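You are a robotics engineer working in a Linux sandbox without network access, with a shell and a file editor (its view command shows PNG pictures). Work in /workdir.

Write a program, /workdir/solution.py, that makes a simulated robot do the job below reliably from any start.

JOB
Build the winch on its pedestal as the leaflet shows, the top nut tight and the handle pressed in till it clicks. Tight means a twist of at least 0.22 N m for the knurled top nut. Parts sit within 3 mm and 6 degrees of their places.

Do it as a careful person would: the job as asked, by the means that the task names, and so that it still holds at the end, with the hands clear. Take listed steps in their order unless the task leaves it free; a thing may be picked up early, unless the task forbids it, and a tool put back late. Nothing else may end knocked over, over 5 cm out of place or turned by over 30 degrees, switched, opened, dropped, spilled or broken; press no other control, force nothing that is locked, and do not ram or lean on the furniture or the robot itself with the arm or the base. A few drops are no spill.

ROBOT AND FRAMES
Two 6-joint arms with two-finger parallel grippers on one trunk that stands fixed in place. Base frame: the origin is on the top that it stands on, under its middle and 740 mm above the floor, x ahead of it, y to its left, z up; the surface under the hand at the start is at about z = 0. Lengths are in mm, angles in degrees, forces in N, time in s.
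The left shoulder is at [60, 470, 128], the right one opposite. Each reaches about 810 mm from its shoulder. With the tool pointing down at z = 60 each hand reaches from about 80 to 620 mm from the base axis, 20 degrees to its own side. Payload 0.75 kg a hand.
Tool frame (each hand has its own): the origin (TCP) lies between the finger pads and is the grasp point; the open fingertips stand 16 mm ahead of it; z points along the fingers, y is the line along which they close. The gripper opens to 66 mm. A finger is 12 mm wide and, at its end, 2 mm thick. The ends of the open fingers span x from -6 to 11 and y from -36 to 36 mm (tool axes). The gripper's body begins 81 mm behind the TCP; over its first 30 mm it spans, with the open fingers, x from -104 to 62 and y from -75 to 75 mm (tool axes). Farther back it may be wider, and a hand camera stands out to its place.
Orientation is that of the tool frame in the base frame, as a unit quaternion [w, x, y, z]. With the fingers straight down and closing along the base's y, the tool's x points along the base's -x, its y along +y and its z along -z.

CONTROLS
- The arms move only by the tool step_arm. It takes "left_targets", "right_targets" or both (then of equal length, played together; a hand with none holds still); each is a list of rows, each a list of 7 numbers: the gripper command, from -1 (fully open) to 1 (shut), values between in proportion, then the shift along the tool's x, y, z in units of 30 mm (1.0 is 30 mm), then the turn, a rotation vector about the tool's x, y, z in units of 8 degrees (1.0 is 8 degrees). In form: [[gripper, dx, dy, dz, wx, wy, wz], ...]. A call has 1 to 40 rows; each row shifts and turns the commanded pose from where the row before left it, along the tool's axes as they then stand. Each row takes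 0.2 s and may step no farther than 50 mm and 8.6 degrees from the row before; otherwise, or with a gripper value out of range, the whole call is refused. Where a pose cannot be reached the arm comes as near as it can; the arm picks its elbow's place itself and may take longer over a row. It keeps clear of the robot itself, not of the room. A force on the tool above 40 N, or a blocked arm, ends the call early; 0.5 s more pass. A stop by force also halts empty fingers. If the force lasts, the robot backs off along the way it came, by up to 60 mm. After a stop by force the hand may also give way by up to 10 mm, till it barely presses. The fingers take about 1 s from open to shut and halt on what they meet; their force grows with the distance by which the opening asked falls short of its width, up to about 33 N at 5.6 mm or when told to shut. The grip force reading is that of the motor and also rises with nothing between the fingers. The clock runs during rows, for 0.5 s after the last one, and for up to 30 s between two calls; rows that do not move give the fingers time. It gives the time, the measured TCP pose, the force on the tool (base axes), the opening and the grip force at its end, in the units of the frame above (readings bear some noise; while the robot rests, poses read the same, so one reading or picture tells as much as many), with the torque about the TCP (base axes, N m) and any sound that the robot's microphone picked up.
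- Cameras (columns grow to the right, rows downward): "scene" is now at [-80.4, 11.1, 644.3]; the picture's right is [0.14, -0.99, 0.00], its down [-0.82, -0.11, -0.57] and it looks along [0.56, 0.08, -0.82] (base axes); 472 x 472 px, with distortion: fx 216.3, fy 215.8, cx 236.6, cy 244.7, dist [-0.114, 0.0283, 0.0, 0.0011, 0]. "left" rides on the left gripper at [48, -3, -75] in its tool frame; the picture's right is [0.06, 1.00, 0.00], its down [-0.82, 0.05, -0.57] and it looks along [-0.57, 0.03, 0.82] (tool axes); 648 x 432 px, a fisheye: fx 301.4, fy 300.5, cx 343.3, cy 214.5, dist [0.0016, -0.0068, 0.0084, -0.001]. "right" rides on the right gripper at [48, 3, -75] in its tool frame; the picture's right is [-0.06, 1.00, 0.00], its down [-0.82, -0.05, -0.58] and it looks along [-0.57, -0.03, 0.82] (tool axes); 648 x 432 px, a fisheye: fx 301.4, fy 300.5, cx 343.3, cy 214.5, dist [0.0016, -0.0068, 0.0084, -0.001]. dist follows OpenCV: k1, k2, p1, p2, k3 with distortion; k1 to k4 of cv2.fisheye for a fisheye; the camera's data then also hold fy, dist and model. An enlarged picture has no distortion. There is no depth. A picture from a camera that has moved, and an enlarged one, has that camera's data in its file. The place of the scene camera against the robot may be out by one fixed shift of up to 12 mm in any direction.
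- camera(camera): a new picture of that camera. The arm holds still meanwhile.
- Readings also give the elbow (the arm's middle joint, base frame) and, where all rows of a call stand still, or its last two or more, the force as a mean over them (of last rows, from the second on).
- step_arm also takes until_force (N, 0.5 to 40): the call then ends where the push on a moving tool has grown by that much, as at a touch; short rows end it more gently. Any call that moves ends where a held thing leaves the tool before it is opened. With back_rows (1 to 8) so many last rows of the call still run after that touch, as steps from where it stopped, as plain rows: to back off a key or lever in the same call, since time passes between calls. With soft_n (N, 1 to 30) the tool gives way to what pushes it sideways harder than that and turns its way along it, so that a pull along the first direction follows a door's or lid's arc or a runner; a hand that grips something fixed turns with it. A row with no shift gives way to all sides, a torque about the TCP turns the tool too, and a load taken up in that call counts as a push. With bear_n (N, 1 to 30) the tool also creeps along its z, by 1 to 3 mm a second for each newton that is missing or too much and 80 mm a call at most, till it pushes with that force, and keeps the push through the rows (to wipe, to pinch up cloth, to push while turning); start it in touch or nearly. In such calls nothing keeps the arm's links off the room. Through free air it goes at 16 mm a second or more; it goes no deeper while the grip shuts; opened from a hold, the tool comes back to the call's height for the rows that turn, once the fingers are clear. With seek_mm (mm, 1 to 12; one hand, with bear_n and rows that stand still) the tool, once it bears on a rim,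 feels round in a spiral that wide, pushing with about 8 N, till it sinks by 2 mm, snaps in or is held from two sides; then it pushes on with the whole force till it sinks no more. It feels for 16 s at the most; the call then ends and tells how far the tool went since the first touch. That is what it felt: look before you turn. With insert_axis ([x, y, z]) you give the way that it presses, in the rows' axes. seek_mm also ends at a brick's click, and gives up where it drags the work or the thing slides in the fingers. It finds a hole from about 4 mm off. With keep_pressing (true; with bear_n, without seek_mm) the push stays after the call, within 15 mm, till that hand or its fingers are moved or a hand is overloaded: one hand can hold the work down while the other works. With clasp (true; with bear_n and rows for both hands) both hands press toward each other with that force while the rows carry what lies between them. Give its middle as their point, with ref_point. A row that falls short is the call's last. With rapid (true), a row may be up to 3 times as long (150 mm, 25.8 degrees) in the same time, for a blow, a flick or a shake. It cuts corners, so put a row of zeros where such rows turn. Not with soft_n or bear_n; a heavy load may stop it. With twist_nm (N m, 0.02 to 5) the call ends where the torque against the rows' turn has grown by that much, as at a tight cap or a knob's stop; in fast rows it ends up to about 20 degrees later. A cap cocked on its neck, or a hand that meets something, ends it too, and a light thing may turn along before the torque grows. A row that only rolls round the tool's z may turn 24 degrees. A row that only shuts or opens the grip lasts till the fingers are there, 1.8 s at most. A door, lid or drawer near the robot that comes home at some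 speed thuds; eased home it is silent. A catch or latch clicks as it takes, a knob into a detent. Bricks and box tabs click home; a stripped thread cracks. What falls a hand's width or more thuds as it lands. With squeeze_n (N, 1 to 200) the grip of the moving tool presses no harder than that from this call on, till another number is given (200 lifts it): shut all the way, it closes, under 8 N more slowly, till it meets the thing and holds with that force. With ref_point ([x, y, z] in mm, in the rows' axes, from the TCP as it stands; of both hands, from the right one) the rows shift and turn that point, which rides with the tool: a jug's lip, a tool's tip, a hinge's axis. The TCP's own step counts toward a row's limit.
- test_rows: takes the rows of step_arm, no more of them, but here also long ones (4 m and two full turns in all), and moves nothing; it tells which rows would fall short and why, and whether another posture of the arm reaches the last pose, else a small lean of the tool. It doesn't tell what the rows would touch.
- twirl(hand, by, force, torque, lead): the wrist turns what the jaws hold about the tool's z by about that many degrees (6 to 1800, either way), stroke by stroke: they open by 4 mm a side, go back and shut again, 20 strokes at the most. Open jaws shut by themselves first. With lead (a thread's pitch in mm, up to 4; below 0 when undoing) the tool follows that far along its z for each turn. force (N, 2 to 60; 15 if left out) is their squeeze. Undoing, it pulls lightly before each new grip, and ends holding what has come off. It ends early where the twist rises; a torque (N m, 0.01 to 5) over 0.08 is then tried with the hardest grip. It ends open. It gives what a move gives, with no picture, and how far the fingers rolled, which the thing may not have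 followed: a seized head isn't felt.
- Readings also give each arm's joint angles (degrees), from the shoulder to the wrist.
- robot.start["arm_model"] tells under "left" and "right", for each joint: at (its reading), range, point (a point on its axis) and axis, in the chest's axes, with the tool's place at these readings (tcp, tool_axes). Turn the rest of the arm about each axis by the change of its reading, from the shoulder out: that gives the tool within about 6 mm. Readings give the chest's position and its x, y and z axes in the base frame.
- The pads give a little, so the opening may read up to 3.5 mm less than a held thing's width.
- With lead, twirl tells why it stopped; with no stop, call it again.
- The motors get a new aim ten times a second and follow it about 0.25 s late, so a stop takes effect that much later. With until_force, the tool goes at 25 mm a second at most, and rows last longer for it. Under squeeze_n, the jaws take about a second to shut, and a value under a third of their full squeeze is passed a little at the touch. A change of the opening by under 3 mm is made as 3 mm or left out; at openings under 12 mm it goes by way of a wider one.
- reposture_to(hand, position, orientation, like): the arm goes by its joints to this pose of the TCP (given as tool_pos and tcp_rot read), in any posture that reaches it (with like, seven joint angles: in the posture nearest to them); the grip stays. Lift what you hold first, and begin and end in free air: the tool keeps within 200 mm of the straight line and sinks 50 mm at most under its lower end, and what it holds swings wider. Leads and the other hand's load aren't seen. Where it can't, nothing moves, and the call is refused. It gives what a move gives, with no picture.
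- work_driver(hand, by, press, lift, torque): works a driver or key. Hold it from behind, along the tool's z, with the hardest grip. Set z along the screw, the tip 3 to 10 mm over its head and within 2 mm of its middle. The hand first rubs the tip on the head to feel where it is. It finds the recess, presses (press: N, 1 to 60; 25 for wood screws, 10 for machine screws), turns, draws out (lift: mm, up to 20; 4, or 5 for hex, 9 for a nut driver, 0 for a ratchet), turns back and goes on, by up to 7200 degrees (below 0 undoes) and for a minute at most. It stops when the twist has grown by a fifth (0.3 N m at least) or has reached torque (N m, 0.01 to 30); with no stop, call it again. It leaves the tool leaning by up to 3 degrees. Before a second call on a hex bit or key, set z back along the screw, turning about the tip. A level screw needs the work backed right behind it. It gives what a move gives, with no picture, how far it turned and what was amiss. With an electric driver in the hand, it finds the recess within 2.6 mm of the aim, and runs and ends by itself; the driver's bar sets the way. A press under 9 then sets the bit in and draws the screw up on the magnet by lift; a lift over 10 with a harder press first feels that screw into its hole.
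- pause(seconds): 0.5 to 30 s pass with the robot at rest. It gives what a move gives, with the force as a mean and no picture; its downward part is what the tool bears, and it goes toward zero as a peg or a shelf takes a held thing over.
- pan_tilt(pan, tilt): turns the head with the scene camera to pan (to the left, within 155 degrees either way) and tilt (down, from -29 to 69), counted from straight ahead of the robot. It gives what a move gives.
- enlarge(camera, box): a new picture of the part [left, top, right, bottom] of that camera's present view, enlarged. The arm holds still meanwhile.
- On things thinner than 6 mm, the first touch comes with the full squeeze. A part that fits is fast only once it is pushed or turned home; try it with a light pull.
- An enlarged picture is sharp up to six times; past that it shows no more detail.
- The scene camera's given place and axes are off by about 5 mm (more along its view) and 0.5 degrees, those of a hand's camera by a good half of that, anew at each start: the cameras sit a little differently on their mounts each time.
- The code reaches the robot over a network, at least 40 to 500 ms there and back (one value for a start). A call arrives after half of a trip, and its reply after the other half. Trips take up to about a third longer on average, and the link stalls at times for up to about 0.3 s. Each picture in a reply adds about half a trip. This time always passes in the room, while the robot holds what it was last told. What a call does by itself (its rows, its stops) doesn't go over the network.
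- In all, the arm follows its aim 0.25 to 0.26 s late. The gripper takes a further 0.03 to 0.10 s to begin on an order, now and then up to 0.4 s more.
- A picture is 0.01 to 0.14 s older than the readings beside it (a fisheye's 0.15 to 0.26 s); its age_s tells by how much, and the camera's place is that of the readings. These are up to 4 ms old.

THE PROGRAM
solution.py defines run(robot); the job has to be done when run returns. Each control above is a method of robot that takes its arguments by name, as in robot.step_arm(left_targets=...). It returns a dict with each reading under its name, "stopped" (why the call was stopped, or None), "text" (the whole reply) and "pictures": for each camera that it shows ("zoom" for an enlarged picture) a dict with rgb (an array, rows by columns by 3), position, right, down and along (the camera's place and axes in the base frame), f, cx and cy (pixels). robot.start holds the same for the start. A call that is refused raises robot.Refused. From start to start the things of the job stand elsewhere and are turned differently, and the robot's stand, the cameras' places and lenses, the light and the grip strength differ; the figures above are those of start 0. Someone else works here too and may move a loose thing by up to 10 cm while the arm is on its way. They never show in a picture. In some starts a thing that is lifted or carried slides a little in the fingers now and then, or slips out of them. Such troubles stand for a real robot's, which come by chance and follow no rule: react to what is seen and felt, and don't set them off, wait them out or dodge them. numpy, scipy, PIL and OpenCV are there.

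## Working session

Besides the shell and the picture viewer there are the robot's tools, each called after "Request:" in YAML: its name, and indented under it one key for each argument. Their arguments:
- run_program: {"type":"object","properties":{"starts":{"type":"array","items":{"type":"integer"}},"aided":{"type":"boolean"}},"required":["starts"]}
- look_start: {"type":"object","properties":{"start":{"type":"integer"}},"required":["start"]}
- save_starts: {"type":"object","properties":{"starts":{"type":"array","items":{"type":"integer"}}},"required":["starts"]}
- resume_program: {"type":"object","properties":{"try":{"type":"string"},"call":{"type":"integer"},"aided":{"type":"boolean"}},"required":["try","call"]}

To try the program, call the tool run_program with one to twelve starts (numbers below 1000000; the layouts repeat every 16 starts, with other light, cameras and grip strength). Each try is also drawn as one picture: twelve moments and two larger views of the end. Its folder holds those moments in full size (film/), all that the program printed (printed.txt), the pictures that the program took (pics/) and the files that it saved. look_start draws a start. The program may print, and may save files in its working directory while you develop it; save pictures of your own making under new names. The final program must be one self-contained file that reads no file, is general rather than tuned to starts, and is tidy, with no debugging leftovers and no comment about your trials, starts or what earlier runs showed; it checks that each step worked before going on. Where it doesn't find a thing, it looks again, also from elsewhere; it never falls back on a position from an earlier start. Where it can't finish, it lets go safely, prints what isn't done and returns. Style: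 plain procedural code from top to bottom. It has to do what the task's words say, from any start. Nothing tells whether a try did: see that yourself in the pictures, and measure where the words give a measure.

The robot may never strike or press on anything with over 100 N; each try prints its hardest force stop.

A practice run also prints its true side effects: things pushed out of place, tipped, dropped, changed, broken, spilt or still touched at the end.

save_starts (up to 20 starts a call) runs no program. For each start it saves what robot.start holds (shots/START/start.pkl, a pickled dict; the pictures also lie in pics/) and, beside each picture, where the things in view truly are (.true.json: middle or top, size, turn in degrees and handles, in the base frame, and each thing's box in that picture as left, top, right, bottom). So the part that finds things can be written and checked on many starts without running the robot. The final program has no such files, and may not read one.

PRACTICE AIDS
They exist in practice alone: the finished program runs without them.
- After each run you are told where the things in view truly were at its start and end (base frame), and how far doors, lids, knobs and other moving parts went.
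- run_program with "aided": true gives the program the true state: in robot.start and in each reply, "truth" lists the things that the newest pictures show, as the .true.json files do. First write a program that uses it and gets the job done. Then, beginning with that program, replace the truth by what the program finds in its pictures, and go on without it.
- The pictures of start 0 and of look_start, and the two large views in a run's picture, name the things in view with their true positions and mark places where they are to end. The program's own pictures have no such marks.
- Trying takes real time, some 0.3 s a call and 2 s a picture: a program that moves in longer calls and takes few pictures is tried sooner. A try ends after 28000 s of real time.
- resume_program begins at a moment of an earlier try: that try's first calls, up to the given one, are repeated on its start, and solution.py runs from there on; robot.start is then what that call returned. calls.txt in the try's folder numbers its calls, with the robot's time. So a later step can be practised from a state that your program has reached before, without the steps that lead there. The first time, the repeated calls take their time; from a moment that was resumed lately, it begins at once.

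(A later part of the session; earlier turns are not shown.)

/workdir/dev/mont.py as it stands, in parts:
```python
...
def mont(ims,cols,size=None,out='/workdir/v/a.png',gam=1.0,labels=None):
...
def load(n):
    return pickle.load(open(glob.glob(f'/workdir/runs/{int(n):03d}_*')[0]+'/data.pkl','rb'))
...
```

View /workdir/v/a.png

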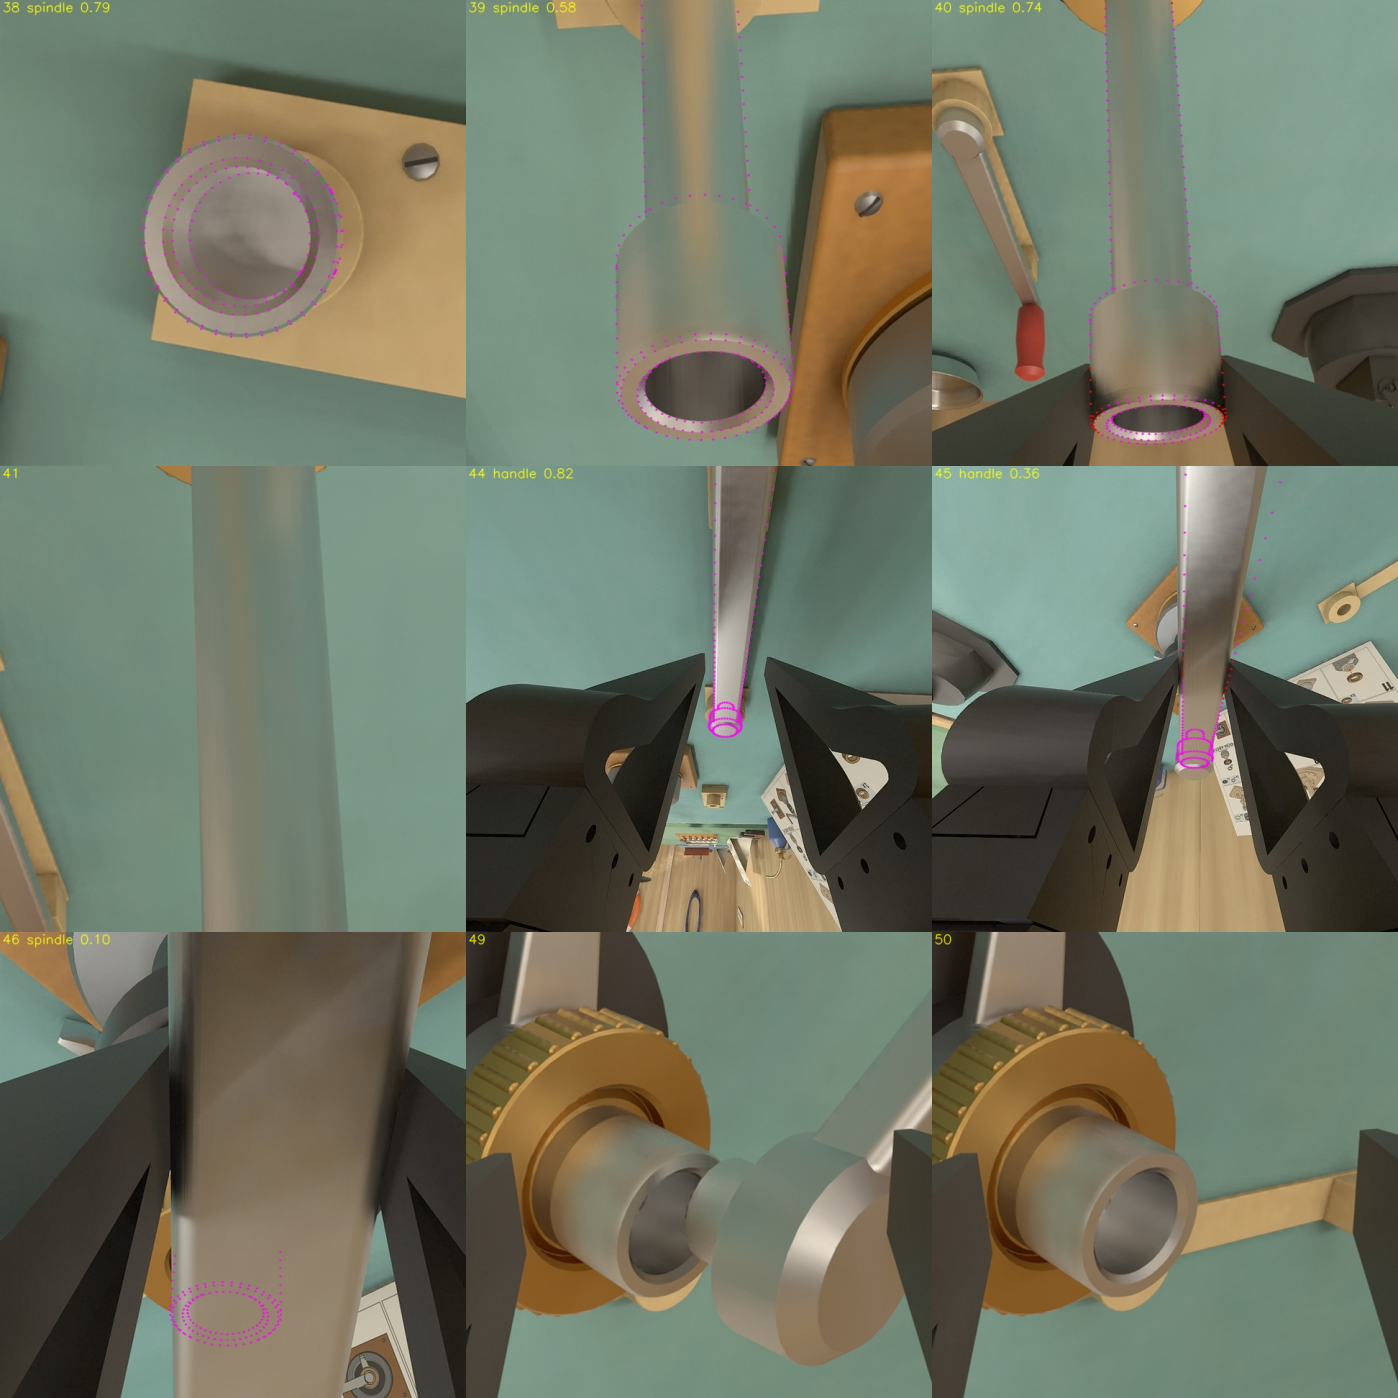

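```bash
cd /workdir
cat > /tmp/s1.py <<'E'
import sys; sys.path.insert(0,'/workdir/dev')
from lib import *; from ld import *
ims=[pickle.load(open(f'/workdir/shots/{s}/start.pkl','rb'))['pictures']['scene']['rgb'][90:400,40:440] for s in range(16)]
mont(ims,4,350,labels=range(16))
E
python /tmp/s1.py
```

```text
(no output)
```

View /workdir/v/a.png

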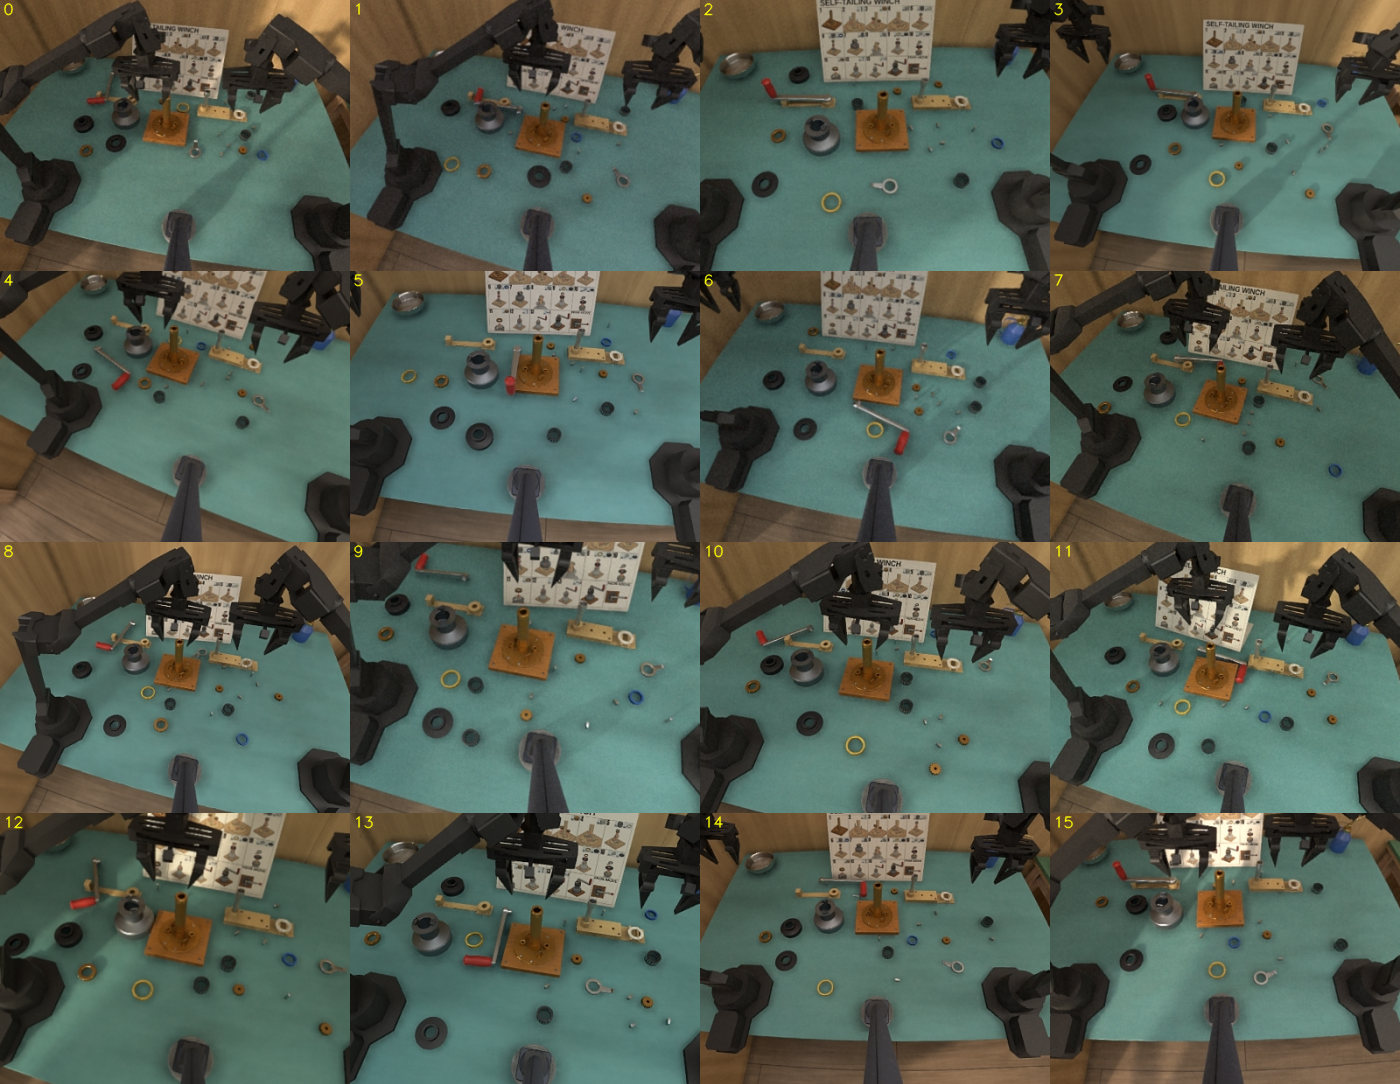

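```bash
cd /workdir; ls; wc -l src/*.py t/*.py dev/*.py
```

```text
build.py
dev
pics
runs
shots
solution.py
src
start0
t
v
   113 src/00_head.py
    69 src/10_geometry.py
   191 src/20_arm.py
   155 src/30_paths.py
   199 src/40_vision.py
   151 src/50_calibrate.py
   178 src/60_parts.py
   140 src/70_plan.py
   188 src/80_handle.py
    45 t/aid.py
    27 t/m1.py
    30 t/m2.py
    11 t/m3.py
    23 t/m4.py
    14 t/m5.py
    82 t/m6.py
    59 dev/base.py
    10 dev/callof.py
    34 dev/debug.py
    28 dev/err1.py
    20 dev/err2.py
    50 dev/fake.py
    53 dev/fing.py
    13 dev/fm.py
    18 dev/h1.py
    42 dev/kin.py
    13 dev/lag1.py
     4 dev/ld.py
  1386 dev/lib.py
    33 dev/m7.py
    40 dev/mont.py
    90 dev/mot.py
    42 dev/ped1.py
    53 dev/ped2.py
    21 dev/pnp0.py
     5 dev/r4.py
    26 dev/sect.py
   102 dev/trk.py
  3758 total
```

```bash
cd /workdir; cat src/00_head.py src/10_geometry.py src/20_arm.py
```

```text
"""Builds the self-tailing winch on its pedestal, part by part as the leaflet shows."""
import itertools

import cv2
import numpy as np
from numpy.linalg import inv, norm
from scipy.optimize import least_squares
from scipy.spatial.distance import cdist
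from scipy.spatial.transform import Rotation
from debug import *  #D

# ---------------------------------------------------------------- the robot
HANDS = ('left', 'right')
OTHER = {'left': 'right', 'right': 'left'}
SHOULDER = {'left': np.array([60., 470, 128]), 'right': np.array([60., -470, 128])}
TURN_SIGN = {'left': -1, 'right': 1}
UPPER_ARM, FOREARM, HAND_LENGTH = (60, 0, 300), 300, 200
JOINT_RANGE = np.array([[-60, -100, 16, -150, 14, -174], [150, 68, 176, 150, 125, 174]])
PARK_POSTURE = np.array([5., -35, 108, 0, 100, 0])
MIDDLE_POSTURE = np.array([45., -10, 75, 0, 100, 0])
JOINT_SETS = np.array(list(itertools.product((0, 1), repeat=6)))[1:]
FREE_AIR = 28
ESCAPE_STEPS = np.array([12 * np.array(step) / norm(step) for step in itertools.product((-1, 0, 1), (-1, 0, 1), (0, 1))
                         if any(step)])
JITTER = np.array([0.08, 0.1, 0.12, 0.12, 0.15, 0.15])
# How far the six joint readings, the shoulder's place and the camera's seat may be out.
ERROR_SPREAD = np.array([3.] * 6 + [12, 12, 5] + [5] * 3 + [1.2] * 3)
FAINTEST_EDGE = 0.004
SEARCH_PATTERN = [(0, 0)] * 2 + [(r * np.cos(a), r * np.sin(a)) for r, n in ((1.3, 6), (2.6, 10))
                                 for a in np.arange(n) * 2 * np.pi / n]

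# The gripping face of a finger (x, z in the hand's frame), whose end is at z = 16.
PAD = np.array([(-1.9, 16), (8.1, 16), (13, 0), (-7.6, 0)])

# ---------------------------------------------------------------- the pedestal, from the foot of its post
POST_TOP, BOSS_TOP, POCKET_TOP = 183.1, 37.3, 38
BOSSES = ((0, 35), (0, -35))
BASE_POCKETS = ((29.9, 22.1, 141), (-29.9, -22.1, -39))
DRUM_POCKETS = ((0, 26, 180), (0, -26, 0))

# ---------------------------------------------------------------- the parts, each from the middle of its foot
# section: the cut (radius, height) through a round part, over its top from the inside to the outside.
# width: across the fingers.  bite: how far the fingers reach down over the top.  leans: of the hand, camera side up.
# turns: the hand's headings against the part.  alike: the turn after which the part looks the same (0: any).
SMALL_LEANS = (35, 40, 30, -30, -40)
RING_LEANS = (40, 25, 10, 0, -15, -30, -40)
KINDS = {
    'pedestal': dict(section=[(0, 120), (8.39, 120), (8.39, 181.6), (9.65, POST_TOP), (13.73, POST_TOP), (14.95, 181.6),
                              (14.95, 50), (18, 50), (18, 25), (61.9, 25), (61.9, 20)], alike=180),
    'pin': dict(section=[(0, 30), (3, 30), (4, 29), (4, 1)], width=8, bite=10, leans=SMALL_LEANS),
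    'gear': dict(section=[(4.25, 0), (4.25, 12), (16, 12), (16, 0)], width=31.5, bite=8, leans=SMALL_LEANS,
                 turns=(11.25,), alike=22.5),
    'pawl': dict(section=[(0, 14), (8.5, 14), (8.5, 0)], width=17, bite=6.5, leans=SMALL_LEANS, turns=(90, -90), alike=360),
    'washer': dict(section=[(15.25, 1), (15.25, 4), (16.25, 5), (24.45, 5), (24.95, 4.5), (24.95, 0.5)], width=50, bite=7,
                   leans=(45,) + RING_LEANS),
    'cage': dict(section=[(15.35, 1), (15.35, 23), (16.35, 24), (20.5, 24), (21, 23.5), (21, 0.5)], width=42, bite=13,
                 leans=(45,) + RING_LEANS),
    'spacer': dict(section=[(15.3, 1), (15.3, 9), (16.3, 10), (19.95, 10), (20.45, 9.5), (20.45, 0.5)], width=41, bite=7,
                   leans=(45,) + RING_LEANS),
    'drum': dict(section=[(21.3, 31), (21.3, 89), (22.3, 90), (39, 90), (39, 86), (31, 83), (28, 79), (28, 48), (30, 45),
                          (57, 33.5), (59.9, 29.5), (59.9, 0)], width=56, bite=30, leans=(-80,),
                 turns=range(0, 180, 15), alike=180),
    'deep jaw': dict(section=[(15.3, 22), (15.3, 33), (16.3, 34), (21, 34), (22, 33), (22, 24), (42, 19), (42, 0)],
                     width=44, bite=7.5, leans=RING_LEANS),
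    'ring': dict(section=[(22.3, 1), (22.3, 8), (23.3, 9), (26.95, 9), (27.45, 8.5), (27.45, 0.5)], width=55, bite=6.5,
                 leans=RING_LEANS),
    'flat jaw': dict(section=[(15.3, 1), (15.3, 14), (16.3, 15), (21, 15), (22, 14), (22, 6.3), (42, 4.5), (42, 1)],
                     width=44, bite=6.5, leans=RING_LEANS),
    'feeder': dict(section=[(15.25, 1), (15.25, 8), (16.25, 9), (22.45, 9), (22.95, 8.5), (22.95, 0.5)], width=46, bite=6.5,
                   leans=RING_LEANS, turns=(0, 25, -25, 50, -50, 180, 155, -155, 130, -130), alike=360),
    'nut': dict(section=[(15.3, 1), (15.3, 11), (16.3, 12), (24.45, 12), (25, 11.5), (25, 0.5)], width=50.5, bite=8,
                leans=(0, -8, -15, 15, -25, 25, -40)),
    'spindle': dict(section=[(0, 104), (8.6, 104), (8.6, 121), (9.6, 122), (11.95, 122), (12.45, 121.5), (12.45, 100),
                             (8, 100), (8, 1)], width=25, bite=13, leans=(-20, -40, 0, 20, 40)),
    'handle': dict(section=[(0, 30), (12, 30), (16, 26), (16, 14), (8.3, 14), (8.3, 1)], width=19.5, bite=15,
                   leans=(0, -15, 15, -30, -45), alike=360),
    'knob': dict(section=[(0, 122), (9, 122), (16, 116), (13.3, 106), (15.5, 79), (14, 43)]),
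}
# The handle's bar from the head to the knob (x, half width, underside, top), and where along it its weight lies.
BAR = np.array([(13, 11, 16, 28), (178, 8.5, 29, 41)])
KNOB, BALANCE = 192, 105
PAWL_TOP = [(-8, 1.55), (-6, 3.63), (-2.85, 3.63), (7.25, 1.47)]
PAWL_SIDE = [(-8.5, 1.7), (-6.2, 4), (-2.8, 4), (8.5, 1.6)]
POCKET_RIMS = ([(-10, 2.5), (-6.7, 5.5), (-2.6, 5.5), (10, 2.9)], [(-11.2, 3), (-7.2, 6.7), (-2.5, 6.7), (11.2, 3.8)])

# ---------------------------------------------------------------- the leaflet's steps
# The part, what carries it, its seat there (x, y, z, turn), and the heights over the seat at which it is clear of
# the work, at which its close fit begins, and at which it may be let go.
DROPS = (2, 10, 20, 35, 50)
STEPS = [dict(zip(('kind', 'on', 'seat', 'clear', 'entry', 'release'), row)) for row in [
    *[('pin', 'pedestal', (x, y, 25, 0), 12.3, 12.3, (1,)) for x, y in BOSSES],
    *[('gear', 'pedestal', (x, y, BOSS_TOP, 0), 17.7, 17.7, (1,)) for x, y in BOSSES],
    *[('pawl', 'pedestal', (x, y, POCKET_TOP - 5, turn), 5, 5, (1,)) for x, y, turn in BASE_POCKETS],
    *[(kind, 'pedestal', (0, 0, z, 0), POST_TOP - z, POST_TOP - z, DROPS)
      for kind, z in (('washer', 52), ('cage', 57), ('spacer', 81), ('cage', 91))],
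    ('drum', 'pedestal', (0, 0, 27, 90), 156, 58, (1,)),
    *[('pawl', 'drum', (x, y, 94, turn), 5, 5, (1,)) for x, y, turn in DRUM_POCKETS],
    ('deep jaw', 'pedestal', (0, 0, 117, 0), 66, 45, DROPS[:2]),
    ('ring', 'pedestal', (0, 0, 141, 0), 42, 10, (2, 5)),
    ('flat jaw', 'pedestal', (0, 0, 151, 0), 32, 32, (1,)),
    ('feeder', 'pedestal', (0, 0, 166, 180), 17, 17, (1,)),
    ('nut', 'pedestal', (0, 0, 181, 0), 2, 2, (0,)),
    ('spindle', 'pedestal', (0, 0, 83, 0), 100, 100, (1,)),
    ('handle', 'spindle', (0, 0, 108, -90), 14, 14, (6,)),
]]

ARM, JOB = {}, {}


class Trouble(Exception):
    """A step did not work."""


# ---------------------------------------------------------------- geometry
# Poses are 4 x 4 matrices (or stacks of them), lengths mm, angles degrees.

def about(axis, degrees):
    """The turn about the x, y or z axis (0, 1, 2)."""
    a = np.radians(degrees)
    i, j = (axis + 1) % 3, (axis + 2) % 3
    m = np.zeros(np.shape(a) + (4, 4))
    m[..., axis, axis] = m[..., 3, 3] = 1
    m[..., i, i] = m[..., j, j] = np.cos(a)
    m[..., j, i], m[..., i, j] = np.sin(a), -np.sin(a)
    return m


def shift(x, y, z):
    m = np.tile(np.eye(4), np.broadcast(x, y, z).shape + (1, 1))
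    m[..., 0, 3], m[..., 1, 3], m[..., 2, 3] = x, y, z
    return m


def pose(six):
    """The pose of a shift and a rotation vector."""
    m = np.eye(4)
    m[:3, 3] = six[:3]
    m[:3, :3] = cv2.Rodrigues(np.radians(np.asarray(six[3:], float)))[0]
    return m


def six_of(m):
    return np.r_[m[:3, 3], Rotation.from_matrix(m[:3, :3]).as_rotvec(degrees=True)]


def carry(m, points):
    """Points taken through a pose."""
    points = np.asarray(points, float)
    moved = points @ np.swapaxes(m[..., :3, :3], -1, -2)
    return moved + (m[..., :3, 3] if points.ndim == 1 else m[..., None, :3, 3])


def nudged(m, six, point=(0, 0, 0)):
    """A pose shifted, and turned about a point of its own, along the outer axes."""
    centre = carry(m, point)
    return shift(*centre) @ pose(six) @ shift(*-centre) @ m


def gap(a, b, point=(0, 0, 0)):
    """The nudge that takes pose a to pose b."""
    return np.r_[carry(b, point) - carry(a, point), six_of(b @ inv(a))[3:]]


def wrap(degrees):
    return (degrees + 180) % 360 - 180


def heading(v):
    return np.degrees(np.arctan2(v[..., 1], v[..., 0]))


def lean_of(m):
    """How far a pose's z axis is from upright."""
    return np.degrees(np.arccos(np.clip(m[..., 2, 2], -1, 1)))


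def slopes(function, x, step=0.01):
    """A function's value and its derivatives."""
    value = function(x)
    return value, np.stack([(function(x + d) - value) / step for d in step * np.eye(len(x))], -1)


# ---------------------------------------------------------------- the arms' kinematics

def chain(h, q):
    """The elbow, wrist and tool frames at joint angles q."""
    q = np.asarray(q, float)
    s = TURN_SIGN[h]
    elbow = shift(*SHOULDER[h]) @ about(2, s * q[..., 0]) @ about(1, q[..., 1]) @ shift(*UPPER_ARM)
    wrist = elbow @ about(1, q[..., 2]) @ shift(0, 0, FOREARM)
    tool = wrist @ about(2, s * q[..., 3]) @ about(1, q[..., 4]) @ about(2, s * q[..., 5])
    return elbow, wrist, tool @ shift(0, 0, HAND_LENGTH)


def solve_chain(h, tool):
    """The joint angles of a tool frame; not-a-number beyond the reach."""
    s = TURN_SIGN[h]
    w = tool[..., :3, 3] - HAND_LENGTH * tool[..., :3, 2] - SHOULDER[h]
    upper, offset = norm(UPPER_ARM), np.degrees(np.arctan2(UPPER_ARM[0], UPPER_ARM[2]))
    d = norm(w, axis=-1)
    with np.errstate(invalid='ignore'):
        at_shoulder = np.degrees(np.arccos((upper ** 2 + d ** 2 - FOREARM ** 2) / (2 * upper * d)))
        at_elbow = np.degrees(np.arccos((upper ** 2 + FOREARM ** 2 - d ** 2) / (2 * upper * FOREARM)))
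    lift = np.degrees(np.arccos(w[..., 2] / d)) - at_shoulder - offset
    bend = 180 - at_elbow + offset
    m = about(1, -lift - bend) @ about(2, -heading(w)) @ tool
    return np.stack([s * heading(w), lift, bend, s * heading(m[..., :2, 2]), lean_of(m),
                     s * heading(m[..., 2, :2] * [-1, 1])], -1)


def camera_pose(h, q, errors=None):
    """Where a hand's camera truly is at the joint readings q."""
    e = ARM[h]['errors'] if errors is None else errors
    return shift(*e[6:9]) @ chain(h, q + e[:6])[2] @ ARM[h]['mount'] @ pose(e[9:])


def hand_pose(h, q=None):
    """Where the fingers truly are, now or at the joint readings q."""
    return camera_pose(h, ARM[h]['q'] if q is None else q) @ inv(ARM[h]['eye'])


def joints_for(h, hand):
    """The joint readings at which the fingers truly are at this pose."""
    e = ARM[h]['errors']
    tool = shift(*-e[6:9]) @ hand @ ARM[h]['eye'] @ inv(ARM[h]['mount'] @ pose(e[9:]))
    return solve_chain(h, tool) - e[:6]


def joint_room(q):
    """The degrees left to the nearest joint limit, or till the wrist is over the shoulder; below zero out of reach."""
    lift, bend = np.radians(q[..., 1]), np.radians(q[..., 2])
    outward = UPPER_ARM[0] * np.cos(lift) + UPPER_ARM[2] * np.sin(lift) + FOREARM * np.sin(lift + bend)
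    room = np.minimum(q - JOINT_RANGE[0], JOINT_RANGE[1] - q).min(-1)
    return np.nan_to_num(np.minimum(room, (outward - 70) / 4), nan=-90)


def droop(h, q):
    """How far each joint's command lies from its reading at rest, and the friction's play about that."""
    elbow, _, tool = chain(h, q)
    reach = norm(carry(tool, (0, 0, -110))[:2] - SHOULDER[h][:2])
    inner = (elbow[:2, 3] - SHOULDER[h][:2]) @ about(2, TURN_SIGN[h] * q[0])[:2, 0]
    shoulder_sag, elbow_sag = 0.0022 * reach + 0.0012 * inner, 0.0027 * abs(reach - inner)
    return (np.array([0, -shoulder_sag, -elbow_sag, 0, 0, 0]),
            np.array([0.2, 0.1 + 0.5 * shoulder_sag, 0.1 + 0.45 * elbow_sag, 0.13, 0.12, 0.25]))


# ---------------------------------------------------------------- moving

def take_readings(reply):
    for h, arm in ARM.items():
        tool = shift(*reply[h + '_tool_pos'])
        tool[:3, :3] = Rotation.from_quat(np.roll(reply[h + '_tcp_rot'], -1)).as_matrix()
        arm['q'] = solve_chain(h, tool)
        if joint_room(arm['q']) < -20:
            arm['q'] = np.delete(reply[h + '_joint angles'], 2)
        arm['tool'] = tool
        arm['width'] = reply[h + '_grip_width']
        arm['reply'] = reply  #D


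def play(h, aims, **options):
    """Commands a list of joint angles, one a row. Returns why the arm stopped, or None."""
    arm = ARM[h]
    for first in range(0, len(aims), 40):
        part = [arm['aim']] + list(aims[first:first + 40])
        tools = chain(h, part)[2]
        steps = [six_of(inv(a) @ b) / [30, 30, 30, 8, 8, 8] for a, b in zip(tools, tools[1:])]
        rows = [[arm['grip']] + np.where(abs(step) < 1e-9, 0, step).tolist() for step in steps]
        reply = JOB['robot'].step_arm(**{h + '_targets': rows}, **options)
        arm['aim'] = part[-1]
        take_readings(reply)
        note_call(h, reply)  #D
        if reply['stopped'] or 'out of reach' in reply['text']:
            arm['aim'], arm['adrift'] = arm['q'] + arm['sag'], True
            return reply['stopped'] or 'out of reach'
    return None


def spaced(h, way, pace=1.0):
    """Rows along a way of joint angles, each within what a row may step."""
    way = np.array(way)
    fine = np.vstack([way[:1]] + [np.linspace(a, b, 13)[1:] for a, b in zip(way, way[1:])])
    tools = chain(h, fine)[2]
    far = norm(np.diff(tools[:, :3, 3], axis=0), axis=1)
    turned = np.degrees(norm(np.diff(tools[:, :3, :3], axis=0), axis=(1, 2))) / np.sqrt(2)
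    cost = np.max([far / 42, turned / 7.5, abs(np.diff(fine, axis=0)).max(1) / 12], 0) / pace
    total = np.r_[0, np.cumsum(cost + 1e-9)]
    marks = np.linspace(0, total[-1], int(total[-1]) + 2)[1:]
    return list(np.stack([np.interp(marks, total, column) for column in fine.T], 1))


def follow(h, way, pace=1.0, wait=2, **options):
    """Leads the joints' readings along a way, allowing for sag and friction. At the end each joint is aimed at the
    middle of its play, where it does not creep."""
    arm = ARM[h]
    own_sag = np.clip(arm['sag'] - droop(h, arm['q'])[0], -1.5, 1.5)
    aims, last = [arm['aim']], arm['q']
    for q in way:
        sag, slack = droop(h, q)
        aims.append(q + sag + own_sag + slack * np.clip((q - last) / 0.3, -1, 1))
        last = q
    stopped = play(h, spaced(h, aims, pace) + aims[-1:] * wait + [last + sag + own_sag], **options)
    lag = aims[-1] - arm['q']
    arm['sag'] = droop(h, arm['q'])[0] + own_sag / 2 if stopped else np.clip(sag + own_sag, lag - slack, lag + slack)
    return stopped


def line(h, start, goal):
    """The joint readings along a straight move of the hand."""
    change = gap(start, goal)
    count = 1 + int(max(norm(change[:3]) / 12, norm(change[3:]) / 5))
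    return joints_for(h, np.array([nudged(start, change * k / count) for k in range(1, count + 1)]))


def glide(h, goal, pace=0.5, wait=2):
    way = line(h, hand_pose(h), goal)
    if joint_room(way).min() < -3:
        raise Trouble('the %s arm cannot reach' % h)
    return follow(h, way, pace, wait)


def creep(h, goal, point, tolerance):
    """One small correction toward a hand pose. Friction and the motors' jitter make every joint that moves
    miss a little, so only those move that are worth it; the others are aimed at the middle of their play."""
    arm = ARM[h]
    q = arm['q']
    slack = droop(h, q)[1]
    miss, effect = slopes(lambda x: gap(goal, hand_pose(h, x), point) / tolerance, q)
    best = None
    for moving in JOINT_SETS:
        part = effect * moving
        change = -np.linalg.solve(part.T @ part + 0.3 * np.eye(6), part.T @ miss)
        cost = norm(miss + effect @ change) ** 2 + norm(part * JITTER) ** 2
        if best is None or cost < best[0]:
            best = cost, change
    change = best[1]
    aim = q + change + arm['sag'] + slack * np.sign(change.round(4))
    stopped = play(h, spaced(h, [arm['aim'], aim], 0.25) + [aim] * 2 + [q + change + arm['sag']])
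    lag, moved = aim - arm['q'], arm['q'] - q
    edge = lag - slack * np.sign(moved)
    arm['sag'] = np.where(abs(moved) > 0.08, 0.5 * (arm['sag'] + edge), arm['sag'])
    arm['sag'] = np.clip(arm['sag'], lag - slack, lag + slack)
    return stopped


def settle(h, goal, point=(0, 0, 0), across=0.5, up=1.0, turn=0.8, tries=12):
    """Brings a point of the hand to its place at this pose. Tells whether it got within the tolerances."""
    tolerance = np.array([across, across, up, turn, turn, turn])
    for attempt in range(tries + 1):
        miss = gap(goal, hand_pose(h), point) / tolerance
        note_settle(h, attempt, miss * tolerance)  #D
        if max(norm(miss[:2]), abs(miss[2:]).max()) < 1 + 0.6 * attempt / tries:
            return True
        if attempt == tries or creep(h, goal, point, tolerance):
            return False


def set_fingers(h, width, **options):
    """Opens the fingers to a width; at 0 they shut on what is between them."""
    arm = ARM[h]
    arm['grip'] = float(np.clip(1 - width / 33, -1, 1))
    play(h, [arm['aim']] * 2, **options)


def reposture(h, q):
    """Goes by the robot's own joint move, after which the commanded pose is known exactly."""
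    tool = chain(h, q)[2]
    take_readings(JOB['robot'].reposture_to(
        hand=h, position=tool[:3, 3].tolist(), like=np.insert(q, 2, 0).tolist(),
        orientation=np.roll(Rotation.from_matrix(tool[:3, :3]).as_quat(), 1).tolist()))
    ARM[h].update(aim=np.array(q, float), adrift=False)
```

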